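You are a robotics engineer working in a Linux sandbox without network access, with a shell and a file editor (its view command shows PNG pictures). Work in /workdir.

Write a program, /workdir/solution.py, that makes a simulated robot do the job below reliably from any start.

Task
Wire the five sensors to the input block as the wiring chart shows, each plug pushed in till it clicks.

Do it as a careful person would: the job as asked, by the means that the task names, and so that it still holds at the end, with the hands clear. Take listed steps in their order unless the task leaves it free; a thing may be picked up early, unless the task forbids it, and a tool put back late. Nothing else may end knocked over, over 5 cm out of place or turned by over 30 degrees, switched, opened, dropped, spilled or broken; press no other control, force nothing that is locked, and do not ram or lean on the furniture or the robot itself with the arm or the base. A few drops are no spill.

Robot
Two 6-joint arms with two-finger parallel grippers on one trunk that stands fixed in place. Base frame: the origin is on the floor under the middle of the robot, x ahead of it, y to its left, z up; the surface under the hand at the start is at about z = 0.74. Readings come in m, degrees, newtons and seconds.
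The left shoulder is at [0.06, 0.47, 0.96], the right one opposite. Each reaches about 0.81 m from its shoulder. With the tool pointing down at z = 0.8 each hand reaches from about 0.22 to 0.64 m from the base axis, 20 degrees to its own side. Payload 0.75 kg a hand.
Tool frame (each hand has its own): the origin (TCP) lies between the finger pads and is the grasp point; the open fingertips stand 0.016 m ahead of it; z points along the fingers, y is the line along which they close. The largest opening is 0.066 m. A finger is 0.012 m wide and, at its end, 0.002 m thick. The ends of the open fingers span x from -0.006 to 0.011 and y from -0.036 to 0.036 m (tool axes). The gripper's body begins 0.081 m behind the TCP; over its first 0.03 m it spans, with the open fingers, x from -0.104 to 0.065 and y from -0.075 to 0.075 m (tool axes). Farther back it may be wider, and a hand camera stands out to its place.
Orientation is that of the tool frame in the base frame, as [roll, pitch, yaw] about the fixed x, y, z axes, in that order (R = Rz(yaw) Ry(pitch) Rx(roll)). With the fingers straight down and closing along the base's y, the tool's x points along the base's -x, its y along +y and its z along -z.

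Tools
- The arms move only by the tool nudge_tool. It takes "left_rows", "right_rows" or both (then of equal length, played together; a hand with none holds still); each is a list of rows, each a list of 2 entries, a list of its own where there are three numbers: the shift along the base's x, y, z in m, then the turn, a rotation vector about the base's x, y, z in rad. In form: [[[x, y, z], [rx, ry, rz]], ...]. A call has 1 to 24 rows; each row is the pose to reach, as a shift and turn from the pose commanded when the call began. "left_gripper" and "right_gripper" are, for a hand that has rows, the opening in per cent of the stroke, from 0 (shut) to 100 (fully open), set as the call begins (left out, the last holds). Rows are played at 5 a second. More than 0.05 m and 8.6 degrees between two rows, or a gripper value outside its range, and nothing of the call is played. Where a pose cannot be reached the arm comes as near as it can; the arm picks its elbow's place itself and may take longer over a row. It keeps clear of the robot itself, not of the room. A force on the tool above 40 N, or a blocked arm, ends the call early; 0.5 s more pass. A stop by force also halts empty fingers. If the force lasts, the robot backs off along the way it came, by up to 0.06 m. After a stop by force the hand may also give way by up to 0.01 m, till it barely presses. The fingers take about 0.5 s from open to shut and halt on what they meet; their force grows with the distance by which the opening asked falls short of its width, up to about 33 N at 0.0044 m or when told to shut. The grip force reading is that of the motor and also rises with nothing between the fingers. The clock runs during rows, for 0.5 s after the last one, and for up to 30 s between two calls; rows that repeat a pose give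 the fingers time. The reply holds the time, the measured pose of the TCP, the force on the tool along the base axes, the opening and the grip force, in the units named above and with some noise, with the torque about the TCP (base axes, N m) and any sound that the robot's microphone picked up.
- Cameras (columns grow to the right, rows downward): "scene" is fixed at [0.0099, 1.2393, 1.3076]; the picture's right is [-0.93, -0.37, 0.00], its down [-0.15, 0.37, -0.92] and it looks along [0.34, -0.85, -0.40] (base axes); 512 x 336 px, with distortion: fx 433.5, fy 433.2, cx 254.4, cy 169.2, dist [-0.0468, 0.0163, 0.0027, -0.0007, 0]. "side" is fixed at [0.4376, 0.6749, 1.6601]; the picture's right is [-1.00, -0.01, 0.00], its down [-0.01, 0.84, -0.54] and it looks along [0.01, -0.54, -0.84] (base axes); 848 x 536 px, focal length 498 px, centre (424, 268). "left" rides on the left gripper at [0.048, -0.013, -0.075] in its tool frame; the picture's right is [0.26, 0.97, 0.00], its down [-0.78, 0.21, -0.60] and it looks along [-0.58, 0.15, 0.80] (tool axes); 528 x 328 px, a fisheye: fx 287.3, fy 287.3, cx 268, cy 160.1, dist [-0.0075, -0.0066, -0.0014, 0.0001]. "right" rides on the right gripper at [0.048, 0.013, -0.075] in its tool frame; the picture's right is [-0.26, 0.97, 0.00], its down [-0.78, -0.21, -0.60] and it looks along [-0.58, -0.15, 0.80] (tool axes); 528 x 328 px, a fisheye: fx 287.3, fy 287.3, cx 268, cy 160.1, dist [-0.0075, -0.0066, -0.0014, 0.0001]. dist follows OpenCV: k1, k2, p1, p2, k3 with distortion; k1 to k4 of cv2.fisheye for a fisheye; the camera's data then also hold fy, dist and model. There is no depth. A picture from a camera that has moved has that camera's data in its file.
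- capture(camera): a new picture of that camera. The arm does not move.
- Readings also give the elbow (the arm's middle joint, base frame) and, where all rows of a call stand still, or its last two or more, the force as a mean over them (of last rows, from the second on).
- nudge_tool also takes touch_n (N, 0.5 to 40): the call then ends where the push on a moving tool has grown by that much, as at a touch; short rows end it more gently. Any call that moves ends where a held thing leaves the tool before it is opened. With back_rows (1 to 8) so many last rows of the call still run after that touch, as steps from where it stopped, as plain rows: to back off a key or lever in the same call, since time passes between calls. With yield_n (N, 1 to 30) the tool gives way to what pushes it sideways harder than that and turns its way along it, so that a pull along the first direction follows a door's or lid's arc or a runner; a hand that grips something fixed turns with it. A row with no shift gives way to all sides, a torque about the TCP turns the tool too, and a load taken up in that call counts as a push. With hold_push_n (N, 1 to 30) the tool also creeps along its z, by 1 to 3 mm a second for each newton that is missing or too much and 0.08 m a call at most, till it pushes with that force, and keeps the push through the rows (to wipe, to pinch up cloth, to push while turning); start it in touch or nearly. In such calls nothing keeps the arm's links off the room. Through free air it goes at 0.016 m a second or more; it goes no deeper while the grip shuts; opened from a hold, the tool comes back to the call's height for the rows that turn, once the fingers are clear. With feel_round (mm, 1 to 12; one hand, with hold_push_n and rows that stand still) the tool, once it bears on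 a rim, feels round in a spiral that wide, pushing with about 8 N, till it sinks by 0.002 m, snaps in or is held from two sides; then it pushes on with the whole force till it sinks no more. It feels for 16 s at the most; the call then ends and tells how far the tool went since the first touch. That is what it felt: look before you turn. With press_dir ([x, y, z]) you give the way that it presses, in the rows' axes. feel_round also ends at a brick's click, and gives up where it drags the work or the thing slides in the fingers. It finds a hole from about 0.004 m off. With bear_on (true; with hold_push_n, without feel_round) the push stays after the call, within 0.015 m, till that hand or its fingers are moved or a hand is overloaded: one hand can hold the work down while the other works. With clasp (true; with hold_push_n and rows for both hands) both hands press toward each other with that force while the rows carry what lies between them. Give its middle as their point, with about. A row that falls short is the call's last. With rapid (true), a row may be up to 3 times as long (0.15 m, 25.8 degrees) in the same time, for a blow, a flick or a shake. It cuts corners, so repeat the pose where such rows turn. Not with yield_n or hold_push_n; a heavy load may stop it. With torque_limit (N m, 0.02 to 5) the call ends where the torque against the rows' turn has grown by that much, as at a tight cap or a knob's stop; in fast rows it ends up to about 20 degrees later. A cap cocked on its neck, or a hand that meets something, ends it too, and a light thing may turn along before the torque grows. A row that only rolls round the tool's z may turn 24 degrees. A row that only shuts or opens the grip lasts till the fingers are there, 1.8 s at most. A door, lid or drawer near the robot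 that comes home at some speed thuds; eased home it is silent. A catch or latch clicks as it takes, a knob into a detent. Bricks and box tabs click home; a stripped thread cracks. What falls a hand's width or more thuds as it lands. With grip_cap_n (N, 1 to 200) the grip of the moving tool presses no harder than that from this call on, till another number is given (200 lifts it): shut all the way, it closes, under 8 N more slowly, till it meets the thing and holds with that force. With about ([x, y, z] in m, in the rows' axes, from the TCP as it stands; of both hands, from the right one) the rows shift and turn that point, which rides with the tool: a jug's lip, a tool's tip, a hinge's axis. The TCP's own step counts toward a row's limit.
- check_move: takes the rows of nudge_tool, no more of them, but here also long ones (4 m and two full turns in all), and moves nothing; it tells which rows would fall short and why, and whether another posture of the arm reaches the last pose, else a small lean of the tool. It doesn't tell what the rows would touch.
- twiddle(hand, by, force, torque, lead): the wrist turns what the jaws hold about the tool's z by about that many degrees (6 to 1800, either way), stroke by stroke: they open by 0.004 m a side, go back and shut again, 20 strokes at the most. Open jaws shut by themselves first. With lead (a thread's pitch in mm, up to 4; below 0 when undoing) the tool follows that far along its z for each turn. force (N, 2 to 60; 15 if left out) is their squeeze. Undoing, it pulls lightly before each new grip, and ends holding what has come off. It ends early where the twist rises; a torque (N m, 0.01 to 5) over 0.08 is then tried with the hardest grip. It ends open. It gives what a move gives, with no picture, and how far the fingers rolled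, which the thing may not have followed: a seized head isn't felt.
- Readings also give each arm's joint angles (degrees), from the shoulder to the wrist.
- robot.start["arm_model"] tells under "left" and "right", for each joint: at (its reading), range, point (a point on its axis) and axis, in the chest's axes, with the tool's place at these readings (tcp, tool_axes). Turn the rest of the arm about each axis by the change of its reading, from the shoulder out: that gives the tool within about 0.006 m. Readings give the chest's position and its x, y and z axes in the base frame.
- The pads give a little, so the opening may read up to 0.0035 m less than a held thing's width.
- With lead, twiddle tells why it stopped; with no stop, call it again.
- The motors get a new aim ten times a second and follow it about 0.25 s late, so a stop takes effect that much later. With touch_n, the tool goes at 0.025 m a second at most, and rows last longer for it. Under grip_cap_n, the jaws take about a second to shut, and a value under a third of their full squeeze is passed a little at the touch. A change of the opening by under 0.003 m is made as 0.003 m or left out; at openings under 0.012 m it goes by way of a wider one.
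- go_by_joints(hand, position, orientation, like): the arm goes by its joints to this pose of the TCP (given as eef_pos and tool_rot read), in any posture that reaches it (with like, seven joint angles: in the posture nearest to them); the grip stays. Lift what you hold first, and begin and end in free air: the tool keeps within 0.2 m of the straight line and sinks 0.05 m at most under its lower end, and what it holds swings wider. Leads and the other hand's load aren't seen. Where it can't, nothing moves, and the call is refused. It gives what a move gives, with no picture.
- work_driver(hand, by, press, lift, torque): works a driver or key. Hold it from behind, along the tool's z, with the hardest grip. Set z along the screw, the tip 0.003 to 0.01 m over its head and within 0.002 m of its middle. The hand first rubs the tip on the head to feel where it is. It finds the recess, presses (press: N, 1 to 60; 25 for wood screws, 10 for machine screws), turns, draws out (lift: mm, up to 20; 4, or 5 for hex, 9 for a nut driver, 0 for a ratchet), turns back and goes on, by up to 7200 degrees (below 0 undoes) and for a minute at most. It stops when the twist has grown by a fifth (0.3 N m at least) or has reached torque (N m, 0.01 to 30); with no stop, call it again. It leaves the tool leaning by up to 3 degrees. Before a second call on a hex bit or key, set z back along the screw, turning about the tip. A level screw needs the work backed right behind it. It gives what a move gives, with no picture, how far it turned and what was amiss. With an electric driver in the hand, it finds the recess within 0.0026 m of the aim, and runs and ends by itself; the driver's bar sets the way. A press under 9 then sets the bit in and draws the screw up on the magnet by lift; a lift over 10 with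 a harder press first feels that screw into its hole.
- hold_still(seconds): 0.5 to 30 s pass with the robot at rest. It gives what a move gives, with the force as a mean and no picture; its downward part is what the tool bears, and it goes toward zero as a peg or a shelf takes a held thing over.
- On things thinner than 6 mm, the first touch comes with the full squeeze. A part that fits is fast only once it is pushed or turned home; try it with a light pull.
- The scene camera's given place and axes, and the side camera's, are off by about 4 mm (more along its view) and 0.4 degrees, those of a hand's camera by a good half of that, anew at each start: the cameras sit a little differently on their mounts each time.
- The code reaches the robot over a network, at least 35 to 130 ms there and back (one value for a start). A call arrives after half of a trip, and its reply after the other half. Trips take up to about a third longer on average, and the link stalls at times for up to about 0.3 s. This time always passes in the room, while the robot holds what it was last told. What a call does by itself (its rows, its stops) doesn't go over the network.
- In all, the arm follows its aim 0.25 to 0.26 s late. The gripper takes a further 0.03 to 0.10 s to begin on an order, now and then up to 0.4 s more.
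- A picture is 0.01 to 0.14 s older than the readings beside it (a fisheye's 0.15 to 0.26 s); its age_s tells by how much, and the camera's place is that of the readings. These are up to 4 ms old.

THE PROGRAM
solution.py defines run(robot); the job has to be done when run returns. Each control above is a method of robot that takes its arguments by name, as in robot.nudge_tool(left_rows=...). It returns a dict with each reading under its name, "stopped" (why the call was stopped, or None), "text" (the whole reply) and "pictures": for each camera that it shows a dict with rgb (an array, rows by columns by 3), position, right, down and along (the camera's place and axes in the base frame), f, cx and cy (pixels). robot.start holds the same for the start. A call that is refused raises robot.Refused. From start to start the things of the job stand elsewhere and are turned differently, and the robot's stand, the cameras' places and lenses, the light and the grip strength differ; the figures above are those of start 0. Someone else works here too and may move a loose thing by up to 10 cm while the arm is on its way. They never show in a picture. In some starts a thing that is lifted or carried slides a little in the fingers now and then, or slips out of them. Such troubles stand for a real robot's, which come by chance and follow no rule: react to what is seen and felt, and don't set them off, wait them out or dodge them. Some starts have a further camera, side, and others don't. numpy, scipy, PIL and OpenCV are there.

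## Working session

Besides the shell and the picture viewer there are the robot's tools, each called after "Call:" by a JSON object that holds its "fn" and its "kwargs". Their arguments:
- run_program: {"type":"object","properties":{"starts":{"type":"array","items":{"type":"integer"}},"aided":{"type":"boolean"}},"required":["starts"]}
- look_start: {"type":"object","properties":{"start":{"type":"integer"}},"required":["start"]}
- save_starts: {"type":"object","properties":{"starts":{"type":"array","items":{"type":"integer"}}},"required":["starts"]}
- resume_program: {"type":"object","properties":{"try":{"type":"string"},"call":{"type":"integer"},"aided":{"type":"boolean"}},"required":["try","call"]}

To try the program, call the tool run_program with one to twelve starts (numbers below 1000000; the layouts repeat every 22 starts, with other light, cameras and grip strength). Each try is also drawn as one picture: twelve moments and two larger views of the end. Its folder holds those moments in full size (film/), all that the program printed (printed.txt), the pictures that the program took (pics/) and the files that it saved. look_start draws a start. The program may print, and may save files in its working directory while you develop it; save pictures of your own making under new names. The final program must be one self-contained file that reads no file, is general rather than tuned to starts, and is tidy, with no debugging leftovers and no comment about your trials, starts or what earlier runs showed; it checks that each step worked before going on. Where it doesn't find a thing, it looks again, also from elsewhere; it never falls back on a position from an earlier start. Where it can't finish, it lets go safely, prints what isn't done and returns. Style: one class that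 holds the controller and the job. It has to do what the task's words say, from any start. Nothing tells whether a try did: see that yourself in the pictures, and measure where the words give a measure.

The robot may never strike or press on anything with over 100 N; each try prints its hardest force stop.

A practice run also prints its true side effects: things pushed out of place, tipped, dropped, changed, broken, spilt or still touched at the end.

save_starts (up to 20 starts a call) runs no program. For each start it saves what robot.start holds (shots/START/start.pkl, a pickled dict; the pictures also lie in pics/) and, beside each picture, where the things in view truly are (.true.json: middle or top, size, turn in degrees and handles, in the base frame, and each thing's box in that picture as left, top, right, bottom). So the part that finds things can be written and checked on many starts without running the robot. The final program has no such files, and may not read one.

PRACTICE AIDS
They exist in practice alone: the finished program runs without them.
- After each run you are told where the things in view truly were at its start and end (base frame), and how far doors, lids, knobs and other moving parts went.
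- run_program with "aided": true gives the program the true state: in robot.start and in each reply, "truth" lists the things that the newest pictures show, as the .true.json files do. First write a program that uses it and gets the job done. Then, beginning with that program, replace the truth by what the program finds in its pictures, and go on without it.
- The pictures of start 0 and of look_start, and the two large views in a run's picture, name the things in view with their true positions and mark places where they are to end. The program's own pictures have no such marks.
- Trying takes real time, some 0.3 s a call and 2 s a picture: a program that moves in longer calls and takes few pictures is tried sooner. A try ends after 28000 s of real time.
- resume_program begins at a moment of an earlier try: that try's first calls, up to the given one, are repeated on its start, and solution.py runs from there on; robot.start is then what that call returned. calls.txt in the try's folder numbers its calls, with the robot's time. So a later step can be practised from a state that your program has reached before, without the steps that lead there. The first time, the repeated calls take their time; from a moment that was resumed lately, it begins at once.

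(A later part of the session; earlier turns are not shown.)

```bash
cd /workdir && sed -n 420,920p solution.py
```

```text
        fit = minimize(lambda p: -fine(p)[0], pose, method='Nelder-Mead', options=dict(
            initial_simplex=pose + np.diag([0.002, 0.002, 0.1, 0])[:, :3], xatol=1e-4, fatol=1e-3))
        if -fit.fun > 0.65 + 0.1 * top.washed:
            plugs.append(Record(place=np.r_[fit.x[:2], PLUG_Z], yaw=wrap(fit.x[2]), score=-fit.fun, top=top))
    return distinct(plugs)


def distinct(plugs):
    """The best of each group of finds that claim the same plug body."""
    kept = []
    for plug in sorted(plugs, key=lambda plug: -plug.score):
        body = plug.place + np.outer([-0.012, -0.004, 0.004], heading(plug.yaw))
        if all(np.linalg.norm(body[:, None] - other, axis=-1).min() > 0.009 for _, other in kept):
            kept.append((plug, body))
    return [plug for plug, _ in kept]


def apart(plug, other):
    return np.linalg.norm(plug.place - other.place)


def same_body(plug, other):
    """Whether two finds have their dark parts in one place, whichever way they point."""
    return np.linalg.norm(plug.place - other.place - 0.009 * (heading(plug.yaw) - heading(other.yaw))) < 0.009


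def displaced(plugs, others):
    """The plugs that lie where none of the others lay."""
    return [plug for plug in plugs if all(apart(plug, other) > 0.005 for other in others)]


def match_up(plugs, others, span=0):
    """Pairs of a plug and one of the others, chosen so that in all they come closest to lying that far apart."""
    misses = np.reshape([apart(*pair) - span for pair in product(plugs, others)], (len(plugs), len(others)))
    return [(plugs[i], others[j]) for i, j in zip(*linear_sum_assignment(np.minimum(misses ** 2, 0.15 ** 2)))]


def clutter_at(plug, u, v):
    """Whether something lies on the table at u ahead of a plug's middle and v to its left."""
    clutter = (1 - plug.top.tones[..., 1]) * plug.top.table
    return read_map(plug.top, clutter, [*plug.place[:2], plug.yaw], u, v).reshape(u.shape)


def straddling(plug):
    """The best place to lower the open fingers beside a plug."""
    options = []
    for along in (-0.004, -0.007, -0.010, -0.001, 0.002):
        cost, inner = 40 * abs(along + 0.004) + 5 * max(0, 0.86 - plug.score), []
        for side in (1, -1):
            u, v = np.meshgrid(along + np.arange(-7, 8) * CELL, np.arange(0.0075, 0.0201, CELL / 2))
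            blocked = np.r_[np.sort(clutter_at(plug, u, side * v), axis=1)[:, -2] > 0.55, True]
            first = blocked[:5].argmin()
            room = (first + blocked[first:].argmax()) * CELL / 2 + 0.0005
            cost += 4 * max(0, 1 - room / 0.008) ** 2
            inner.append(np.clip(0.0055 + room / 2, 0.0085, 0.012))
        options.append(Record(cost=cost, along=along, shift=(inner[0] - inner[1]) / 2, opening=sum(inner), run=0))
    return min(options, key=lambda option: option.cost)


def raking(plug):
    """The best place to lower the shut fingers ahead of a plug's pin, to rake leads off it as they run back."""
    u, v = grid(0.007, 0.006, CELL)
    options = [Record(cost=0.4 + 15 * (run - 0.038) + 12 * np.mean(clutter_at(plug, u + run - 0.004, v) > 0.55),
                      along=-0.004, shift=0, opening=0.024, run=run) for run in np.arange(0.038, 0.065, 0.003)]
    return min(options, key=lambda option: option.cost)


def plug_ends(view, place, axis):
    """How far the two ends of a plug's dark part are seen ahead of where they would be at a place, and how sharply."""
    behind = (view.place - place) @ axis
    above = view.place - place - behind * axis
    height = np.linalg.norm(above)
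    u, v = grid(0.045, 0.001, 0.00025)
    patch, _ = sample(view, view.rgb, place + u[..., None] * axis + v[..., None] * np.cross(axis, above / height))
    rise = np.gradient(cv2.GaussianBlur(np.log(np.abs(patch).max(-1).mean(0) + 12)[None], (0, 0), 2.5)[0])
    ends = []
    for along, radius, sign in ((-0.025, 0.0025, -1), (0.0075, 0.0068, 1)):
        shift = u[0] - along - (along - behind) * radius / (height - radius)
        edge = sign * rise * (abs(shift) < 0.006)
        ends.append((shift[edge.argmax()], edge.max()))
    return np.transpose(ends)


def ring_shift(view, face, slot):
    """How far from its expected place, across the line of sight, a socket's ring is seen; zero if it is unclear."""
    u, v = [axis.reshape(-1, 1) for axis in grid(0.005, 0.005, 0.0002)]
    around = np.arange(0, 360, 7.5) * DEG
    circles = [on_face(face, slot + u + radius * np.cos(around), v + radius * np.sin(around), -RING_W)
               for radius in (0.0064, 0.0086, 0.0108)]
    inside, ring, outside = [np.log(np.abs(sample(view, view.rgb.min(-1), points)[0]) + 10) for points in circles]
    scores = np.clip(ring - np.maximum(inside, outside), 0, 1.5).mean(1)
    seen = circles[1][scores.argmax()].mean(0)
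    shift, sight = seen - on_face(face, slot, 0, -RING_W), seen - view.place
    return (shift - sight * (shift @ sight) / (sight @ sight)) * (scores.max() > 0.55)


def lead_contrast(view, face, slot):
    """How much a white lead stands out, from the table and from the dark boot, where a seated plug would end."""
    u, out = np.meshgrid(slot + np.arange(-9, 10) * CELL, [0.034, 0.036, 0.038, 0.0445, 0.0465, 0.0485])
    blue, seen = sample(view, view.rgb[..., 2] + 12, on_face(face, u, 0, -out))
    boot, lead = blue[:3].mean(0), blue[3:].min(0)
    return np.max(lead[6:13] / np.max([lead[:7], lead[12:], 1.5 * boot[6:13]], 0)) if seen.all() else 0


def hand_points(opening):
    """Points that outline the gripper, in the tool frame; the first twelve are on the fingertips."""
    points = [[x, y * side, TIP[2] - rise] for rise in (0, 0.012, 0.025, 0.04, 0.052, 0.065) for side in (1, -1)
              for x in (-0.0016 - max(0.2 * rise, 0.7 * rise - 0.02), TIP[0], 0.0088 + 0.33 * rise)
              for y in (opening / 2, opening / 2 + 0.002 + 0.3 * rise)]
    for z in (-0.081, -0.111):
        points += [[x, y, z] for x in (-0.025, 0.025) for y in np.linspace(-0.075, 0.075, 7)]
        points += [[x, y, z] for x in (-0.104, -0.078, -0.052, 0.065) for y in (-0.035, 0, 0.035)]
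    return np.array(points)


def usual_hold(tilt):
    """A plug's place and axis in the tool frame, where the tilted hand has taken it well."""
    axis = attitude(0, tilt, 0)[0]
    return Record(place=TIP - [0, 0, 0.006] + 0.004 * axis, tilt=tilt, axis=axis)


def finger_outline(side):
    """Points on the edges of the open fingers' inner faces, in the tool frame."""
    points = []
    for y, front, rear in ((-side, 0.085, 0.359), (side, 0.20, 0.308)):
        corners = np.array([[-0.0016 - 0.03 * front, -0.014], [-0.0016, 0.016],
                            [0.0088, 0.016], [0.0088 + 0.02 * rear, -0.004]])
        for a, b, count in zip(corners, corners[1:], (10, 6, 10)):
            points += [[x, 0.0333 * y, z] for x, z in a + np.linspace(0.15, 0.85, count)[:, None] * (b - a)]
    return np.array(points)


# ---------------------------------------------------------------- controller and job

class Wiring:
    def __init__(self, robot):
        self.robot = robot
        self.left, self.right = self.make_arm('left', 1, 'rail'), self.make_arm('right', -1, 'block')
        self.arms = (self.left, self.right)
        self.faces, self.chart, self.clicks, self.missed = {}, None, 0, []
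        self.read(robot.start)

    # ------------------------------------------------------------ moving

    def make_arm(self, name, side, device):
        start = self.robot.start
        given, chest = start['arm_model'][name], np.array(start['chest position'])
        low, high = np.radians(given['range'])[JOINTS].T
        lines = np.array(given['axis'])[JOINTS]
        model = Record(q=np.radians(given['at'])[JOINTS], low=low + 0.008, high=high - 0.008,
                       lines=lines / np.linalg.norm(lines, axis=1)[:, None],
                       points=np.array(given['point'])[JOINTS] + chest,
                       tcp=np.array(given['tcp']) + chest, axes=square_up(given['tool_axes']).T)
        return Record(name=name, side=side, device=device, model=model, offset=np.zeros(6), lag=np.zeros(6),
                      camera=None, mount=np.zeros(3), twist=np.zeros(3), free=None, studied=[], socket_shift=0,
                      table=None, plugs=[], others=[], slot=None, prices={}, tries=[], filled=[], held=None, stray=None)

    def other(self, arm):
        return self.right if arm is self.left else self.left

    def read(self, reply):
        """Take in the readings; arm.tcp and arm.axes are corrected by the calibration."""
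        self.reply = reply
        for arm in self.arms:
            coarse = np.radians(reply[arm.name + '_joint angles'])[JOINTS]
            axes = Rotation.from_euler('xyz', reply[arm.name + '_tool_rot'], degrees=True).as_matrix()
            fine = inverse(arm.model, np.array(reply[arm.name + '_eef_pos']), axes, coarse)
            arm.q = fine if fine is not None and np.abs(fine - coarse).max() < DEG else coarse
            arm.tcp, arm.axes, _ = forward(arm.model, arm.q + arm.offset)
            arm.gap, arm.force = reply[arm.name + '_finger_gap'], np.array(reply[arm.name + '_ft_force'])

    def angles(self, arm, tcp=None, angles=None):
        """Yaw, tilt and roll, with the yaw taken within the range of the last joint."""
        tcp, angles = (arm.tcp, angles_of(arm.axes)) if tcp is None else (tcp, np.array(angles, float))
        out = tcp - arm.model.points[0]
        neutral = np.arctan2(out[1], out[0])
        angles[0] = neutral + wrap(angles[0] - neutral)
        return angles

    def steps_to(self, arm, tcp, angles, pace):
        turn = self.angles(arm, tcp, angles) - self.angles(arm)
        return int(np.ceil(max(np.linalg.norm(tcp - arm.tcp) / 0.03, np.linalg.norm(turn) / (6 * DEG), 0.01) / pace))

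    def path(self, arm, tcp, angles, count):
        """Joint readings along the straight way to a pose, or None if the arm cannot follow it."""
        start, end = self.angles(arm), self.angles(arm, tcp, angles)
        q, way = arm.q + arm.offset, []
        for part in np.arange(1, count + 1) / count:
            q = inverse(arm.model, arm.tcp + part * (tcp - arm.tcp), attitude(*(start + part * (end - start))), q)
            if q is None:
                return None
            way.append(q - arm.offset)
        return way

    def play(self, aims, **options):
        """Play each arm's joint aims as rows; arm.lag is how far the aim then lies beyond the joints."""
        for arm, way in aims:
            origin, axes, _ = forward(arm.model, arm.q + arm.lag)
            options[arm.name + '_rows'] = [[(tcp - origin).tolist(), turn_between(axes, turned).tolist()]
                                           for tcp, turned, _ in (forward(arm.model, q) for q in way)]
        self.read(self.robot.nudge_tool(**options))
        self.clicks += 'snap' in str(self.reply.get('heard'))
        for arm, way in aims:
            arm.lag = np.zeros(6) if self.reply['stopped'] else way[-1] - arm.q
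        for arm in self.arms:
            if arm.held and arm.gap < 0.003:
                arm.stray, arm.held = self.held_place(arm), None
                raise RuntimeError(f'a plug slipped out of the {arm.name} hand')
        return not self.reply['stopped']

    def aim(self, arm, target, count):
        """Lead the joints' aim evenly to a target, however far the arm stays behind it."""
        return self.play([(arm, [*np.linspace(arm.q + arm.lag, target, count + 1)[1:], target, target])])

    def follow(self, ways, **options):
        """Follow joint paths, leading each joint by the slack that its friction takes up."""
        aims, before = [], []
        for arm, way in ways:
            band = np.maximum(DEAD_BAND, np.abs(arm.lag)) if len(way) < 4 else DEAD_BAND
            lags = [arm.lag]
            for step in np.diff([arm.q, *way], axis=0):
                lags.append(np.clip(lags[-1] + 10 * step, -band, band))
            aims.append((arm, np.add(way, lags[1:])))
            before.append((arm, arm.q, lags[-1], np.abs(way - arm.q).max(0)))
        if not self.play(aims, **options):
            return False
        for arm, was, lag, travel in before:
            moved = (np.abs(arm.q - was) > 0.12 * DEG) | (travel > 2 * DEG)
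            arm.lag = np.where(moved, np.clip(lag, -DEAD_BAND, DEAD_BAND),
                               np.clip(arm.lag, -2 * DEAD_BAND, 2 * DEAD_BAND))
        return True

    def move(self, *goals, pace=1., **options):
        """Take arms straight to their goals (arm, tcp, angles) together."""
        count = max(self.steps_to(*goal, pace) for goal in goals)
        ways = [(goal[0], self.path(*goal, count)) for goal in goals]
        if any(way is None for _, way in ways):
            return False
        if count > 22:
            return (self.follow([(arm, way[:20]) for arm, way in ways], **options)
                    and self.move(*goals, pace=pace, **options))
        return self.follow([(arm, way + way[-1:] * 2) for arm, way in ways], **options)

    # ------------------------------------------------------------ looking and calibrating

    def look(self, arm):
        """A picture of the hand's camera, placed by the calibration."""
        picture = self.robot.capture(camera=arm.name)['pictures'][arm.name]
        if arm.camera is None:
            tcp, axes, _ = forward(arm.model, arm.q)
            arm.camera = dict(f=picture['f'], centre=np.array([picture['cx'], picture['cy']]),
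                              lens=np.r_[picture['dist'][::-1], 1], seat=axes.T @ (picture['position'] - tcp),
                              seat_axes=axes.T @ square_up([picture['right'], picture['down'], picture['along']]).T)
        view = Record(rgb=picture['rgb'].astype(np.float32), free=arm.free, q=arm.q, **arm.camera)
        return self.place_view(arm, view, arm.offset, arm.twist)

    @staticmethod
    def place_view(arm, view, offset, twist):
        tcp, axes, _ = forward(arm.model, view.q + offset)
        view.place, view.axes = tcp + axes @ (view.seat + arm.mount), axes @ view.seat_axes @ spin(twist)
        return view

    def learn_fingers(self, arm, views):
        """Find what the open fingers hide, and from their outline how the camera sits on the hand."""
        light = cv2.GaussianBlur(np.max([view.rgb.max(-1) for view in views], 0), (0, 0), 0.7)
        dark = light < 0.42 * np.median(light[:70, 200:330])
        _, parts, stats, _ = cv2.connectedComponentsWithStats(cv2.erode((~dark).astype(np.uint8), np.ones((5, 5))))
        between = binary_fill_holes(parts == 1 + stats[1:, cv2.CC_STAT_AREA].argmax())
        arm.free = cv2.erode(between.astype(np.uint8), np.ones((3, 3)))
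        edge = cv2.GaussianBlur(distance_transform_edt(~dark) - distance_transform_edt(dark), (0, 0), 1)
        camera = Record(**{**vars(views[0]), 'place': views[0].seat, 'axes': views[0].seat_axes})
        outline = finger_outline(arm.side)
        misfit = lambda mount: np.r_[map_coordinates(edge, project(camera, outline - mount).T[::-1], order=1,
                                                     mode='nearest'), mount / 0.003]
        for loss in ('soft_l1', 'cauchy'):
            arm.mount = least_squares(misfit, arm.mount, loss=loss, x_scale=1e-3).x
        for view in views:
            view.free = arm.free
            self.place_view(arm, view, arm.offset, arm.twist)

    def adjust(self, arm):
        """Fit the joints' reading errors and the device's place to all marks seen. Gives the misfit in pixels."""
        spread = np.array([0.3, 0.6, 0.6, 2.5, 2.5, 2.5, 0.2, 0.2, 0.2]) * DEG

        def misfit(x):
            errors = [project(self.place_view(arm, view, x[:6], x[6:9]), on_face(x[9:], *view.marks.T[:3]))
                      - view.marks[:, 3:] for view in arm.studied]
            return np.r_[np.concatenate(errors).ravel() / 0.5, x[:9] / spread]

        x = least_squares(misfit, np.r_[arm.offset, arm.twist, self.face(arm)], loss='soft_l1', x_scale=0.01).x
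        arm.offset, arm.twist, self.faces[arm.device] = x[:6], x[6:9], x[9:]
        self.read(self.reply)
        return 0.5 * np.median(np.abs(misfit(x)))

    def study(self, arm, view):
        """Add a picture of the arm's device to its calibration, if it shows enough marks."""
        for reach in (0.014, 0.006):
            marks = face_marks(view, arm.device, self.face(arm), reach)
            if len(marks) < 3:
                break
            view.marks = marks
            arm.studied = [seen for seen in arm.studied if seen is not view] + [view]
            self.adjust(arm)

    def calibrated(self, arm):
        """Whether many marks were seen, those at both ends of the device among them, and all agree."""
        slots = [mark[0] for view in arm.studied for mark in view.marks]
        ends = SLOTS[arm.device][[0, -1]]
        return len(slots) >= 20 and all(end in slots for end in ends) and self.adjust(arm) < 0.8

    def face_goal(self, arm, u, distance, height, yaw):
        """A goal from which the camera faces the point u of the arm's device."""
        yaw = self.face(arm)[2] + yaw * DEG
        tcp = on_face(self.face(arm), u, height) - distance * heading(yaw)
        return self.first_free((arm, tcp, (yaw, tilt * DEG, -arm.side * roll * DEG))
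                               for tilt, roll in ((9, 0), (12, 12), (15, 24), (20, 36)))

    def overlook(self, arms, x, spread, tilt):
        """Pictures from high over the table, with the hands that far to either side."""
        self.move(*[(arm, np.array([x, 0.06 + arm.side * spread, 1.0]), (0, tilt * DEG, 0)) for arm in arms],
                  **{arm.name + '_gripper': 100 for arm in arms})
        return [self.look(arm) for arm in arms]

    def locate_device(self, arm, view):
        """Begin the arm's calibration afresh with a picture, if its device is found there."""
        arm.offset, arm.twist, arm.studied = np.zeros(6), np.zeros(3), []
        self.read(self.reply)
        score, face = find_face(self.place_view(arm, view, arm.offset, arm.twist), arm.device, view.place[1])
        if score > 0.55:
            self.faces[arm.device] = face
            self.study(arm, view)
        return bool(arm.studied)

    def find_devices(self):
        """Find the sensor rail and the input block, and calibrate each arm on its device."""
        pictures = [self.overlook(self.arms, *pose) for pose in ((0.38, 0.27, -25), (0.33, 0.27, 5), (0.31, 0.2, 28))]
        for arm, views in zip(self.arms, zip(*pictures)):
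            self.learn_fingers(arm, views)
        arms = self.arms
        for pose in (None, (0.13, 25), (0.33, 25), (0.25, 38), (0.42, 15), (0.2, 10)):
            views = self.overlook(arms, 0.3, *pose) if pose else pictures[-1]
            found = [arm for arm, view in zip(arms, views) if self.locate_device(arm, view)]
            for shot in ((0, 0.20, 0.13, 0), (0, 0.16, 0.10, 30), (0, 0.16, 0.10, -30), (0, 0.12, 0.07, 0),
                         (0.07, 0.08, 0.045, 0), (-0.07, 0.08, 0.045, 0)):
                goals = [goal for goal in (self.face_goal(arm, *shot) for arm in found) if goal]
                if goals and self.move(*goals):
                    for arm, _, _ in goals:
                        self.study(arm, self.look(arm))
            arms = [arm for arm in arms if not self.calibrated(arm)]
            if not arms:
                return
        raise RuntimeError(f'the {arms[0].device} was not found')

    def study_chart(self):
        """Read from the chart which input each sensor goes to."""
        arm, front = self.left, self.faces['rail'][0]
        digits = block_digits(self.right.studied, self.faces['block'])
        self.move(self.rest(self.left), self.rest(self.right))
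        for back, aside, z, tilt in ((0.18, 0.03, 1.08, 18), (0.13, 0.08, 1.1, 12), (0.25, -0.03, 1.04, 26)):
            views = []
            for yaw in (10, -10, -30):
                if self.move((arm, np.array([front - back, self.middle() + aside, z]), (yaw * DEG, tilt * DEG, 0))):
                    views.append(self.look(arm))
            score, foot = find_chart(views) if views else (0, None)
            inputs = read_chart(views, foot, digits) if score > 0.5 else None
            if inputs is not None:
                self.chart = foot
                self.move(self.rest(arm))
                return inputs
        raise RuntimeError('the wiring chart could not be read')

    # ------------------------------------------------------------ places

    def face(self, arm):
        return self.faces[arm.device]

    def middle(self):
        return (self.faces['rail'][1] + self.faces['block'][1]) / 2

    def outward(self, arm, place):
        """How far a place is from the middle, on the arm's side."""
        return arm.side * (place[1] - self.middle())

    def rest(self, arm):
        return arm, np.array([min(self.face(arm)[0] - 0.17, 0.38), self.middle() + arm.side * 0.3, 0.98]), (0, 0, 0)

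    def mouth(self, arm, slot):
        return on_face(self.face(arm), SLOTS[arm.device][slot], 0)

    def clear(self, tcp, angles, opening, margin=0.004):
        """Whether the gripper keeps off the devices, their plugs, the chart and the robot's stand in this pose."""
        points = tcp + hand_points(opening) @ attitude(*angles).T
        margin = np.where(np.arange(len(points)) < 24, margin / 4, margin)
        height = points[:, 2] - TABLE

        def local(face, middle=0):
            out = points[:, :2] - face[:2]
            return np.abs(out @ heading(face[2] - np.pi / 2)[:2] - middle), out @ heading(face[2])[:2]

        hit = (points[:, 0] < STAND_FRONT) & (points[:, 2] < STAND_TOP)
        for arm in [arm for arm in self.arms if arm.device in self.faces]:
            plugs = [(SLOTS[arm.device][slot], PLUG_BOX) for slot in arm.filled]
            for middle, (half, front, back, top) in [(0, box) for box in BOXES[arm.device]] + plugs:
                u, w = local(self.face(arm), middle)
                hit |= (u < half + margin) & (w > front - margin) & (w < back + margin) & (height < top + margin)
        if self.chart is not None:
            u, w = local(self.chart)
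            hit |= (u < 0.23) & (height < 0.28) & (w > height * np.tan(CHART_LEAN) - 0.015)
        return not hit.any()

    def reachable(self, arm, tcp, angles):
        """Whether the arm has this pose with its elbow and wrist well bent."""
        model = arm.model
        wrist = tcp + attitude(*angles) @ model.axes.T @ (model.points[4] - model.tcp)
        span = np.linalg.norm(model.points[[1, 4]] - model.points[2], axis=1).sum()
        if not 0.2 < np.linalg.norm(wrist - model.points[1]) < span - 0.012:
            return False
        home = Record(model=model, q=model.q, offset=0, tcp=model.tcp, axes=model.axes)
        way = self.path(home, tcp, angles, 5)
        return way is not None and way[-1][4] > 11 * DEG

    def first_free(self, goals, opening=STROKE):
        """The first of these goals that is in reach and clear of everything."""
        return next((goal for goal in goals if self.clear(*goal[1:], opening) and self.reachable(*goal)), None)

    def travel(self, goal, opening=None):
        """Go to a goal high enough to pass over plugs, leads and devices."""
        arm, tcp, _ = goal
        options = {} if opening is None else {arm.name + '_gripper': 100 * opening / STROKE}
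        start, end = self.angles(arm), self.angles(*goal)
        for rise in (0, 0.04, 0.09):
            level = max(min(arm.tcp[2], tcp[2]), TABLE + 0.08) + rise
            corners = [np.r_[point[:2], max(point[2], level)] for point in (arm.tcp, tcp)]
            if all(self.clear(corners[0] + part * (corners[1] - corners[0]), start + part * (end - start),
                              max(arm.gap, opening or 0)) for part in np.linspace(0.05, 0.95, 12)):
                break
        if corners[0][2] > arm.tcp[2] + 0.004:
            self.move((arm, corners[0], start))
        if corners[1][2] > tcp[2] + 0.004:
            self.move((arm, corners[1], end), **options)
        if self.move(goal, **options):
            return True
        return not self.reply['stopped'] and self.move(self.rest(arm)) and self.move(goal, **options)

    # ------------------------------------------------------------ finding plugs

    def gaze(self, arm, target, yaw, distance, lean=0):
        """A goal from which the camera looks down on a point of the table, with the camera's top towards yaw."""
        sight = np.array([-0.42, 0.14 * arm.side, 0.9]) * distance
        seat = np.array([0.048, -0.013 * arm.side, -0.075])
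        leans = sorted(product((-22, -35, -8, 8), ROLLS), key=lambda a: abs(a[0] + 22) + abs(a[1] - lean))
        leans = [(yaw, tilt * DEG, roll * DEG) for tilt, roll in leans]
        return self.first_free((arm, target - attitude(*angles) @ (seat + sight), angles) for angles in leans)

    def plugs_in(self, top):
        """The loose plugs that a top view shows."""
        plugs = find_plugs(top)
        for arm in self.arms:
            taken = [on_face(self.face(arm), u, 0, w) for u in SLOTS[arm.device][arm.filled] for w in (-0.013, -0.03)]
            for place in taken + ([self.held_place(arm)] if arm.held else []):
                image = top.camera + (place - top.camera) * (PLUG_Z - top.camera[2]) / (place[2] - top.camera[2])
                plugs = [plug for plug in plugs if np.linalg.norm(plug.place - image) > 0.016]
        return plugs

    def survey(self, *arms):
        """Find the loose plugs that are for each arm, from more places while some are missing or doubtful."""
        for arm in arms:
            arm.plugs = []
        for index, (back, out) in enumerate(SURVEY):
            for arm in arms:
                if index > 1 and sum(plug.score > 0.75 for plug in arm.plugs) + len(arm.filled) >= len(SENSORS):
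                    continue
                target = np.array([self.face(arm)[0] - back, self.middle() + arm.side * out, PLUG_Z])
                goal = self.gaze(arm, target, arm.side * 90 * DEG, 0.36)
                if goal and self.travel(goal, STROKE):
                    top = top_view(self.look(arm), self.faces, target, (0.17, 0.22))
                    arm.plugs = distinct(arm.plugs + [plug for plug in self.plugs_in(top) if self.outward(
                        arm, plug.place + 0.15 * heading(plug.yaw)) > 0])
                    arm.table = arm.table if index and arm.table else top

    def look_closely(self, arm, plug):
        """The same plug as seen from close above, or None if it is not there any more.

        Where the first look shows it poorly, a second one is taken from the robot's side.
        """
        finds = []
        for sight in ((plug.yaw, 0.22), (arm.side * 90 * DEG, 0.25, -arm.side * 12)):
            goal = self.gaze(arm, plug.place, *sight)
            if goal and self.travel(goal, STROKE):
                top = top_view(self.look(arm), self.faces, plug.place, (0.07, 0.07))
                finds += [seen for seen in self.plugs_in(top)
                          if apart(seen, plug) < 0.009 or (same_body(seen, plug) and seen.score > plug.score)]
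            if any(seen.score > min(plug.score - 0.04, 0.8) for seen in finds):
                break
        return max(finds, key=lambda seen: seen.score, default=None)

    def find_partner(self, arm, across):
        """Draw the other hand's plug outward, and that far across, and see which plug on this side follows it."""
        other, before = self.other(arm), arm.plugs
        start, goal = self.shift_goal(other, 0), self.draw_goal(other, [across, other.side * TUG, 0])
        self.move(goal, pace=0.4, touch_n=26)
```

```bash
cd /workdir && sed -n 920,1434p solution.py
```

```text
        self.move(goal, pace=0.4, touch_n=26)
        if np.linalg.norm((goal[1] - other.tcp)[:2]) > 0.014:
            self.move(start, pace=0.6)
            self.lift(other)
        self.survey(arm)
        pairs = match_up(displaced(arm.plugs, before), displaced(before, arm.plugs))
        moved = sorted(((other.side * (new.place - old.place)[1], new) for new, old in pairs
                        if apart(new, old) < 1.5 * TUG), key=lambda pair: -pair[0])
        taut = [(shift, new) for shift, new in moved if shift > 0.4 * TUG
                and abs(np.linalg.norm(new.place - self.held_place(other)) - LEAD_SPAN) < 0.032]
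        if taut and all(new is taut[0][1] or shift < 0.65 * taut[0][0] for shift, new in taut):
            return taut[0][1]
        return None

    def find_stray(self, arm):
        """The plug that the hand has lost or laid down: the one that none of the other loose plugs accounts for."""
        self.survey(arm)
        for plug in displaced(arm.plugs, arm.others):
            if np.linalg.norm(plug.place - arm.stray) < 0.015:
                return plug
        pairs = match_up(arm.plugs, arm.others)
        surplus = [plug for plug in arm.plugs if all(plug is not known for known, _ in pairs)]
        if len(arm.plugs) + len(arm.filled) != len(SENSORS):
            surplus = [plug for plug in surplus if np.linalg.norm(plug.place - arm.stray) < 0.035]
        return surplus[0] if len(surplus) == 1 else None

    # ------------------------------------------------------------ taking plugs

    def price_tilts(self, arm):
        """How ill each tilt of the hand on a plug suits the socket that the plug is for."""
        prices = {}
        for tilt in TILTS:
            roll = self.socket_roll(arm, usual_hold(tilt - DEG), 50)
            if roll is not None:
                prices[tilt] = (roll / (35 * DEG)) ** 2 + ((tilt - TILTS[0]) / (25 * DEG)) ** 2
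        if not prices:
            raise LookupError(f'no way to a socket of the {arm.device} was found')
        arm.prices = {tilt: min(prices.get(tilt, np.inf) - min(prices.values()), 3 + abs(tilt)) for tilt in TILTS}

    def plan_grasp(self, arm, plug):
        """The cheapest way to take a plug, if possible with the hand tilted as its socket needs."""
        leans = sorted((arm.prices[tilt] + (roll / (16 * DEG)) ** 2 + (roll / (22 * DEG)) ** 8, tilt, roll)
                       for tilt, roll in product(TILTS, np.arange(-30, 31, 6) * DEG))
        for way in sorted((straddling(plug), raking(plug)), key=lambda way: way.cost):
            hindrance = way.cost + 2 * sum(apart(plug, missed) < 0.005 for missed in self.missed)
            point = plug.place + way.along * heading(plug.yaw) + way.shift * heading(plug.yaw + np.pi / 2)
            for (price, tilt, roll), width in product(leans, (way.opening, min(way.opening, 0.019))):
                angles, run = (plug.yaw, tilt, roll), way.run * heading(plug.yaw)
                axes = attitude(*angles)
                depth = (PLUG_Z - TABLE + ((hand_points(width)[:12] - TIP) @ axes.T)[:, 2].min()) / -axes[2, 2]
                tcp, up = point - axes @ (TIP - [0, 0, depth]), axes[:, 2] / axes[2, 2]
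                if (depth > (0.0022 if width > 0.019 else 0.0012)
                        and all(self.clear(tcp + shift, angles, width) for shift in (0, run))
                        and all(self.reachable(arm, tcp + shift, angles) for shift in (0, run + 0.07 * up))):
                    return Record(hindrance=hindrance, price=price, tcp=tcp, up=up, run=run, angles=angles,
                                  opening=width)
        return Record(hindrance=np.inf, price=np.inf)

    def grip(self, arm, opening):
        self.follow([(arm, [arm.q] * 2)], **{arm.name + '_gripper': 100 * opening / STROKE})

    def held_place(self, arm):
        return arm.tcp + arm.axes @ arm.held.place

    def held_ends(self, arm, view):
        return plug_ends(view, self.held_place(arm), arm.axes @ arm.held.axis)[0]

    def gauge(self, arm, plug):
        """Measure how the gripped plug sits in the fingers; where its dark part looks too long, its pin is raised."""
        view, tilt = self.look(arm), self.angles(arm)[1]
        axis, _, up = attitude(0, tilt, 0)
        arm.held = Record(place=arm.axes.T @ (plug.place - arm.tcp) * [1, 0, 1], tilt=tilt, axis=axis)
        rear, front = self.held_ends(arm, view)
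        arm.held.place += np.clip(np.median([rear, front, 0]), -0.003, 0.003) * axis
        arm.held.place += np.interp(front - rear, [0.0006, 0.0014, 0.0035], [0, 0.003, 0.007]) * up
        arm.held.ends = self.held_ends(arm, view)

    def firm(self, arm):
        """Whether the plug has neither slid nor tipped in the fingers, nor points down; a lead may hide one end."""
        ends = self.held_ends(arm, self.look(arm))
        slide, now, before = ends - arm.held.ends, ends[1] - ends[0], arm.held.ends[1] - arm.held.ends[0]
        tipped = min(now, now - before) > 0.0009 or max(now, before) < -0.003
        return GRIP_GAPS[0] < arm.gap < GRIP_GAPS[1] and np.abs(slide).min() < 0.0009 and not tipped

    def finger_height(self, arm):
        return (arm.tcp + hand_points(arm.gap)[:12] @ arm.axes.T)[:, 2].min() - TABLE

    def descend(self, arm, plan):
        """Bring the open fingers down on the table about a plug; False where they stop on something."""
        free = max(arm.force[2], 2)

        def lower(shift, rise, slack, pace):
            for _ in range(3):
                self.move((arm, plan.tcp + shift + rise * plan.up, plan.angles), pace=pace, touch_n=20)
                height = arm.tcp[2] - plan.tcp[2]
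                if height < rise + slack or arm.force[2] > free + 6:
                    break
            return height < rise + max(slack, 0.0055 - rise, 0.0035)

        stages = ((0.033, 0.006, 0.7), (0.015, 0.0035, 0.3), (0.005, 0.0035, 0.25))
        if not all(lower(plan.run, *stage) for stage in stages):
            return False
        if plan.run.any():
            lower(plan.run, 0.0015, 0.0015, 0.25)
            self.grip(arm, plan.opening)
            for part in (0.5, 0.1):
                lower(part * plan.run, 0.0015, 0.0015, 0.2)
        return lower(0, -0.0005, 0.0018, 0.25)

    def pick(self, arm, plug, limit=np.inf):
        """Take a plug by its body and draw it off the table and the device, if its hindrance is under limit."""
        seen = self.look_closely(arm, plug)
        plan = seen and self.plan_grasp(arm, seen)
        self.missed.append(plug)
        if not (plan and plan.hindrance < limit and self.travel(
                (arm, plan.tcp + plan.run + 0.07 * plan.up, plan.angles), 0.002 if plan.run.any() else plan.opening)):
            return False
        if self.descend(arm, plan):
            self.grip(arm, 0)
        if not GRIP_GAPS[0] < arm.gap < GRIP_GAPS[1]:
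            print(f'The {arm.name} hand missed a plug.')
            self.let_go(arm)
            return False
        self.gauge(arm, seen)
        arm.others, arm.stray, self.missed = [loose for loose in arm.plugs if loose is not plug], None, self.missed[:-1]
        if self.other(arm).held:
            self.move(self.shift_goal(self.other(arm), [0, arm.side * 0.02, 0]), pace=0.5)
        self.move(self.shift_goal(arm, 0.018 * plan.up), pace=0.5, **{arm.name + '_gripper': 0})
        if self.standoff(arm) < 0.07:
            self.move(self.draw_goal(arm, [self.standoff(arm) - 0.075, 0, 0]), pace=0.4)
        if self.among_wired_leads(arm):
            self.lift(arm)
        return True

    def let_go(self, arm):
        """Open the fingers a little and draw them off the plug."""
        arm.held = None
        self.grip(arm, 0.024)
        self.move(self.shift_goal(arm, -0.035 * arm.axes[:, 2]), pace=0.5)

    def ease(self, arm, plug):
        """A cost that is low for a plug that is free now, but that wired leads will cover or push off the table.

        It is low too where the lead's other plug seems to lie cramped at a device, so that this one must draw it away.
        """
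        other, plan, back = self.other(arm), self.plan_grasp(arm, plug), self.face(arm)[0] - plug.place[0]
        cramped = [self.face(other)[0] - far.place[0] for near, far in match_up(arm.plugs, other.plugs, LEAD_SPAN)
                   if near is plug and self.plan_grasp(other, far).price == np.inf]
        urgency = 60 * max(0, back - 0.21) + 150 * max(0, 0.05 - min([back, *cramped]))
        return (5 * np.hypot(back / 0.27, self.outward(arm, plug.place) / 0.38) - urgency
                + 0.6 * plan.hindrance + 0.15 * min(plan.price, 8) + 3 * (1 - plug.score))

    def one_lead_left(self):
        return all(len(arm.filled) == len(SENSORS) - 1 for arm in self.arms)

    def take_first_end(self):
        """Take a plug of any loose lead, but none on a side where the free end of a half wired lead lies."""
        self.survey(*self.arms)
        offers = [(arm, plug) for arm in self.arms for plug in arm.plugs
                  if len(arm.filled) >= len(self.other(arm).filled)]
        self.left.stray = self.right.stray = None
        if not offers:
            raise LookupError('no loose plug was found')
        self.pick(*min(offers, key=lambda offer: self.ease(*offer)))

    def take_other_end(self, arm):
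        """Take the free plug of the lead that the other hand holds or has plugged in."""
        other = self.other(arm)
        if arm.stray is not None:
            plug = self.find_stray(arm)
            if not plug and not other.held:
                raise LookupError(f'a plug for the {arm.device} was not found')
            if (plug and self.pick(arm, plug)) or not other.held:
                return
            y = (plug.place if plug else arm.stray)[1] + other.side * (LEAD_SPAN - 0.07)
            self.carry(self.outward_goal(other, np.array([self.face(other)[0] - 0.12, y, PLUG_Z + 0.018])))
            arm.stray = None
            self.survey(arm)
        plug, across = arm.plugs[0] if len(arm.plugs) == 1 and self.one_lead_left() else None, 0
        for turn, limit in enumerate((1.5, 2.5, 4.5, 6.5, 9)):
            if turn or not plug:
                plug = self.find_partner(arm, across)
            if plug and self.plan_grasp(arm, plug).hindrance < limit:
                if any(self.pick(arm, plug, limit + extra) for extra in (1, 3)):
                    return
            if self.outward(other, self.held_place(other)) > 0.5:
                break
            back = np.clip(0.26 - self.face(arm)[0] + plug.place[0], 0.08, 0.2) if plug else 0.13
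            across = np.clip(self.standoff(other) - back, -TUG, TUG)
        self.put_down(other)
        self.missed.append(Record(place=other.stray))

    # ------------------------------------------------------------ carrying plugs

    def standoff(self, arm):
        return self.face(arm)[0] - self.held_place(arm)[0]

    def among_wired_leads(self, arm):
        """Whether a lead that hangs from its socket may be in the way of the held plug as it is drawn outward."""
        ahead = [self.outward(arm, self.mouth(arm, slot)) - self.outward(arm, self.held_place(arm))
                 for slot in arm.filled]
        return self.standoff(arm) < 0.15 and max(ahead, default=-1) > -0.05

    def lift(self, arm):
        self.move(self.draw_goal(arm, [0, 0, CARRY_Z - self.held_place(arm)[2]]), pace=0.5, touch_n=26)

    def shift_goal(self, arm, shift):
        return arm, arm.tcp + shift, self.angles(arm)

    @staticmethod
    def carry_goal(arm, held, place, yaw, roll):
        """The goal that puts a plug, held that way, level at a place."""
        angles = (yaw, held.tilt, roll)
        return arm, place - attitude(*angles) @ held.place, angles

    def draw_goal(self, arm, shift):
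        """The goal that shifts the held plug, rolled about its axis where the arm cannot follow otherwise."""
        goal = self.shift_goal(arm, shift)
        place, yaw = self.held_place(arm) + shift, self.angles(arm)[0]
        rolled = (self.carry_goal(arm, arm.held, place, yaw, roll * DEG) for roll in ROLLS)
        return goal if self.path(*goal, 2) else self.first_free(rolled, 0.024) or goal

    def outward_goal(self, arm, place):
        """A goal that puts the held plug at a place, pointing away from the other hand."""
        goals = [self.carry_goal(arm, arm.held, place, arm.side * 90 * DEG, roll * DEG) for roll in ROLLS]
        return self.first_free(goals, 0.024) or goals[0]

    def carry(self, *goals, **options):
        """Carry the held plugs to their goals, high enough to pass over those that are plugged in."""
        self.move(*[self.shift_goal(arm, [min(0, self.standoff(arm) - 0.05), -arm.side * 0.01,
                                          CARRY_Z - self.held_place(arm)[2]]) for arm, _, _ in goals], pace=0.6)
        above = [(arm, np.r_[tcp[:2], CARRY_Z - (attitude(*angles) @ arm.held.place)[2]], angles)
                 for arm, tcp, angles in goals]
        return self.move(*above, pace=0.8, **options) and self.move(*goals, pace=0.6, **options)

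    def on_one_lead(self):
        """Draw the held plugs apart till their lead holds the hands back; False if they get too far apart for one."""
        between = lambda: self.held_place(self.left) - self.held_place(self.right)
        goals = lambda shifts: [self.shift_goal(arm, shift) for arm, shift in zip(self.arms, shifts)]
        while (span := np.linalg.norm(between())) < LEAD_SPAN + 0.05:
            step = min(0.06, LEAD_SPAN + 0.075 - span)
            shares = [np.outer([share, share - 1], between() * step / span) for share in (0.5, 1, 0)]
            free = [shifts for shifts in shares if all(self.first_free([goal], 0.024) for goal in goals(shifts))]
            if not free:
                return True
            self.move(*goals(free[0]), pace=0.5, touch_n=26)
            if np.linalg.norm(between()) < span + step - 0.016:
                self.move(*goals(-free[0]), pace=0.6)
                return True
        return False

    def put_down(self, arm):
        """Set the held plug on the table below it."""
        arm.stray = np.r_[self.held_place(arm)[:2], PLUG_Z]
        sink = min(self.held_place(arm)[2] - PLUG_Z, self.finger_height(arm)) - 0.002
        self.move(self.shift_goal(arm, [0, 0, -sink]), pace=0.4, touch_n=20)
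        self.let_go(arm)

    def lay_down(self, arm):
        """Lay the held plug where it can be taken anew, with its lead so straight that it stays there."""
        other = self.other(arm)
        if other.slot in other.filled:
            outs = [LEAD_SPAN - 0.13 - self.outward(other, self.mouth(other, other.slot))]
        else:
            outs = [0.33, 0.39, 0.45]

        def cost(place):
            spot = Record(place=place, yaw=arm.side * 90 * DEG, score=1, top=arm.table)
            bare = read_map(arm.table, arm.table.tones[..., 1] * arm.table.seen, [*place[:2], spot.yaw],
                            *grid(0.03, 0.016, 0.002))
            plan = self.plan_grasp(arm, spot)
            crowding = sum(100 * max(0, 0.045 - apart(spot, plug)) for plug in arm.others)
            return plan.hindrance + plan.price + crowding + 15 * (1 - bare.mean()) + 3 * self.outward(arm, place)

        place = min((np.array([self.face(arm)[0] - back, self.middle() + arm.side * out, PLUG_Z])
                     for back in np.arange(0.08, 0.19, 0.015) for out in outs), key=cost) + [0, 0, 0.018]
        print(f'The {arm.name} hand lays its plug down to take it anew.')
        goals = [self.outward_goal(arm, place)]
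        if other.held:
            goals.append(self.outward_goal(other, place + [0, other.side * (LEAD_SPAN - 0.05), 0]))
        self.carry(*goals, touch_n=28)
        self.put_down(arm)

    # ------------------------------------------------------------ plugging in

    def socket_roll(self, arm, held, most=55):
        """The least roll with which a plug held that way can be pushed into the arm's socket, or None."""
        yaw = self.face(arm)[2]
        seat = self.mouth(arm, arm.slot) - SEATED * heading(yaw)
        for roll in -arm.side * np.arange(0, most + 1 if held.tilt > 5 * DEG else 0, 3) * DEG:
            _, tcp, angles = self.carry_goal(arm, held, seat, yaw, roll)
            if self.clear(tcp, angles, 0.024, 0.002) and self.reachable(arm, tcp + 0.005 * heading(yaw), angles):
                return roll
        return None

    def socket_goal(self, arm, out, miss=(0, 0)):
        """The goal that holds the plug's middle that far before the arm's socket, and to its right and above it."""
        place = on_face(self.face(arm), SLOTS[arm.device][arm.slot] + miss[0], miss[1], -out) + arm.socket_shift
        return self.carry_goal(arm, arm.held, place, self.face(arm)[2], arm.held.roll)

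    def socket_offset(self, arm):
        """How far the held plug's middle is to the right of its socket, above it and before it."""
        offset, yaw = self.held_place(arm) - self.mouth(arm, arm.slot) - arm.socket_shift, self.face(arm)[2]
        return np.array([offset @ heading(yaw - np.pi / 2), offset[2], -offset @ heading(yaw)])

    @staticmethod
    def best_aim(arm):
        """Where beside a socket's middle the pin is likeliest to enter, going by this arm's tries.

        A rolled hand lets the pin slide down and away from its arm on the rim, so it aims a little the other way.
        """
        spots = np.dstack(grid(0.004, 0.004, 0.00025)).reshape(-1, 2)
        near = lambda spot, spread: np.exp(-0.5 * np.sum((spots - spot) ** 2, 1) / spread ** 2)
        lean = np.sin(arm.held.roll)
        belief = near(0.001 * np.array([lean, abs(lean)]), 0.0014) + 0.05 * near(0, 0.004)
        for spot, entered, held in arm.tries:
            blame = 0.9 if held is arm.held else 0.5
            belief *= 0.3 + 0.7 * near(spot, 0.0015) if entered else 1 - blame * near(spot, 0.0014)
        return spots[belief.argmax()]

    def socket_joints(self, arm, out, miss):
        way = self.path(*self.socket_goal(arm, out, miss), 2)
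        return way[-1] if way else arm.q

    def take_run_up(self, arm, out):
        """Draw back and come forward again towards that far before the socket, to take up the joints' slack."""
        for extra in (0.022, 0.009):
            self.move(self.socket_goal(arm, out + extra), pace=0.3)

    def steer(self, arm, out, miss, jacobian):
        """Edge up to that far before the socket. Gives how far the aim must lead, and the force that friction shows."""
        ahead = heading(self.face(arm)[2])
        for tries_left in (2, 1, 0):
            lead, drags = np.clip(np.linalg.solve(jacobian, np.r_[ahead, 0, 0, 0]) / 0.5, -1, 1) * DEAD_BAND, []
            for step in out + np.array([0.005, 0.0025, 0]):
                self.aim(arm, self.socket_joints(arm, step, miss) + lead, 2)
                lead += 0.55 * np.clip(self.socket_joints(arm, step, miss) - arm.q, -0.5 * DEG, 0.5 * DEG)
                drags.append(arm.force)
            if not tries_left or np.linalg.norm(self.socket_offset(arm)[:2] - miss) < 0.002:
                return lead, min(drags, key=lambda force: force @ ahead)
            self.take_run_up(arm, out)

    def push(self, arm):
        """Steer the plug into its socket and push ever harder till it clicks; a plug on the rim is not forced.

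        Open fingers are steered about a plug that stands half in, and shut on it first.
        Gives 'click', 'rim', or 'stuck' where the hand went on past the rim without a click.
        """
        yaw, miss, clicks, anew = self.face(arm)[2], self.best_aim(arm), self.clicks, arm.gap > GRIP_GAPS[1]
        jacobian = forward(arm.model, self.socket_joints(arm, HALF_IN, miss) + arm.offset)[2]
        give = jacobian[:3].T / STIFFNESS[:, None]
        lead, drag = self.steer(arm, HALF_IN if anew else BEFORE, miss, jacobian)
        entry = self.socket_offset(arm)
        if anew:
            self.grip(arm, 0)

        def press(force):
            """Push along the socket, and as little aside as keeps the arm's sag in bounds. Gives the force missing."""
            asides = sorted(range(-20, 21), key=abs)
            thrusts = [force * heading(yaw) + aside * heading(yaw + np.pi / 2) for aside in asides]
            thrust = min(thrusts, key=lambda thrust: max(np.linalg.norm(jacobian[:3] @ give @ thrust), MOST_SAG))
            out = np.clip(self.socket_offset(arm)[2] - 0.0015, 0.012, 0.022)
            self.aim(arm, self.socket_joints(arm, out, miss) + lead + give @ thrust, 3)
            return thrust - (drag - arm.force)

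        for forces in ((0, 5, 10, 14, 17, 20, 23, 26, 29, 32), (10, 20, 34), (10, 20, 38)):
            for force in forces:
                missing = press(force)
                entering = SLID < self.socket_offset(arm)[2] < RIM
                if self.clicks > clicks or self.reply['stopped'] or (force >= 14 and not entering):
                    break
                if force >= 10 and entering:
                    lead += 0.4 * give @ np.clip(missing, -8, 8)
            if self.clicks > clicks or not entering:
                break
        if self.clicks > clicks:
            press(18)
        self.aim(arm, arm.q, 2)
        result = 'click' if self.clicks > clicks else 'stuck' if self.socket_offset(arm)[2] < RIM else 'rim'
        if result != 'stuck' and not anew:
            arm.tries.append((entry[:2], result == 'click', arm.held))
        return result

    def stands_in_socket(self, arm):
        """Whether the plug in the fingers is seen standing half in its socket."""
        ahead = heading(self.face(arm)[2])
        place = self.mouth(arm, arm.slot) + arm.socket_shift - HALF_IN * ahead
        shifts, sharpness = plug_ends(self.look(arm), place, ahead)
        return np.abs(shifts - 0.001).max() < 0.004 and sharpness.min() > 0.05

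    def push_home(self, arm):
        """Push the held plug into its socket: a little aside where it misses, with a new hold where it sticks."""
        half_in = False
        for tries_left in reversed(range(5)):
            result = self.push(arm)
            if result == 'click':
                return True
            half_in = half_in or (result == 'stuck' and self.stands_in_socket(arm))
            if half_in and tries_left:
                self.grip(arm, 0.03)
                hold = usual_hold(arm.held.tilt)
                hold.roll, hold.ends = self.socket_roll(arm, hold), arm.held.ends
                arm.held = arm.held if hold.roll is None else hold
                self.take_run_up(arm, HALF_IN)
            else:
                self.take_run_up(arm, BEFORE)
                if result == 'stuck' or not self.firm(arm):
                    return False
        return False

    def plug_in(self, arms):
        """Bring the held plugs to their sockets and push them home, or lay down one that is badly held."""
        for arm in arms:
            arm.held.roll, arm.socket_shift = self.socket_roll(arm, arm.held), 0
            if arm.held.roll is None:
                return self.lay_down(arm)
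        if not self.carry(*[self.socket_goal(arm, 0.048) for arm in arms]):
            return self.put_down(next((arm for arm in arms if arm.name in str(self.reply['stopped'])), arms[0]))
        self.move(*[self.socket_goal(arm, 0.037) for arm in arms], pace=0.3)
        for arm in arms:
            if not self.firm(arm):
                return self.lay_down(arm)
            arm.socket_shift = ring_shift(self.look(arm), self.face(arm), SLOTS[arm.device][arm.slot])
        for arm in arms:
            if not self.push_home(arm):
                return self.lay_down(arm)
            arm.filled.append(arm.slot)
            self.let_go(arm)

    def recheck(self, arm):
        """Look at the arm's sockets, and strike off those whose plugs have come out again."""
        goals = [self.face_goal(arm, u, 0.08, 0.08, 0) for u in (-0.085, 0, 0.085)]
        views = [self.look(arm) for goal in goals if goal and self.travel(goal, STROKE)]
        for slot in list(arm.filled):
            contrasts = [lead_contrast(view, self.face(arm), SLOTS[arm.device][slot]) for view in views]
            if 0 < max(contrasts, default=0) < 1.2:
                print(f'A plug has come out of the {arm.device}.')
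                arm.filled.remove(slot)
        self.travel(self.rest(arm))

    # ------------------------------------------------------------ the job

    def advance(self, busy):
        """Take the next step with a lead, as follows from what the hands hold that still have a plug to put in."""
        empty = [arm for arm in busy if not arm.held]
        if len(empty) == 2:
            self.take_first_end()
        elif empty:
            self.take_other_end(*empty)
        elif len(busy) == 1 or self.one_lead_left() or self.on_one_lead():
            self.plug_in(busy)
        else:
            for arm in busy:
                self.put_down(arm)
            raise RuntimeError('the hands held plugs of two different leads')

    def wire(self, sensor, socket):
        """Connect a sensor and an input with one lead, or put that off till the other leads are out of the way."""
        self.left.slot, self.right.slot, self.missed = sensor, socket, []
        for arm in self.arms:
            arm.stray, arm.others = self.mouth(arm, arm.slot), []
        for _ in range(20):
            busy = [arm for arm in self.arms if arm.slot not in arm.filled]
            if not busy:
                return
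            try:
                for arm in busy:
                    self.price_tilts(arm)
                self.advance(busy)
            except RuntimeError as error:
                print(f'Trying again: {error}.')
            except LookupError as error:
                print(f'Putting a lead off: {error}.')
                break
        self.withdraw()

    def withdraw(self):
        """Set down what the hands still hold and take them clear of the work."""
        for arm in self.arms:
            with suppress(RuntimeError, self.robot.Refused):
                if arm.held:
                    self.put_down(arm)
        for arm in self.arms:
            with suppress(RuntimeError, self.robot.Refused):
                if len(self.faces) == 2:
                    self.travel(self.rest(arm), STROKE)

    def wire_all(self, inputs):
        """Wire the leads in the order of the inputs, so that no seated plug is in the way of the leaning hand."""
        seated = lambda: sum(len(arm.filled) for arm in self.arms)
        for _ in range(4):
            before = seated()
            for sensor in np.argsort(inputs):
                self.wire(sensor, inputs[sensor])
            if seated() == before:
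                return
            for arm in self.arms:
                self.recheck(arm)

    def work(self):
        inputs = [None] * len(SENSORS)
        try:
            self.find_devices()
            inputs = self.study_chart()
            self.wire_all(inputs)
        except Exception as error:
            print(f'Stopped: {error}.')
        self.withdraw()
        for sensor, name in enumerate(SENSORS):
            if sensor not in self.left.filled or inputs[sensor] not in self.right.filled:
                print(f'Not wired: {name}.')


def run(robot):
    Wiring(robot).work()
```

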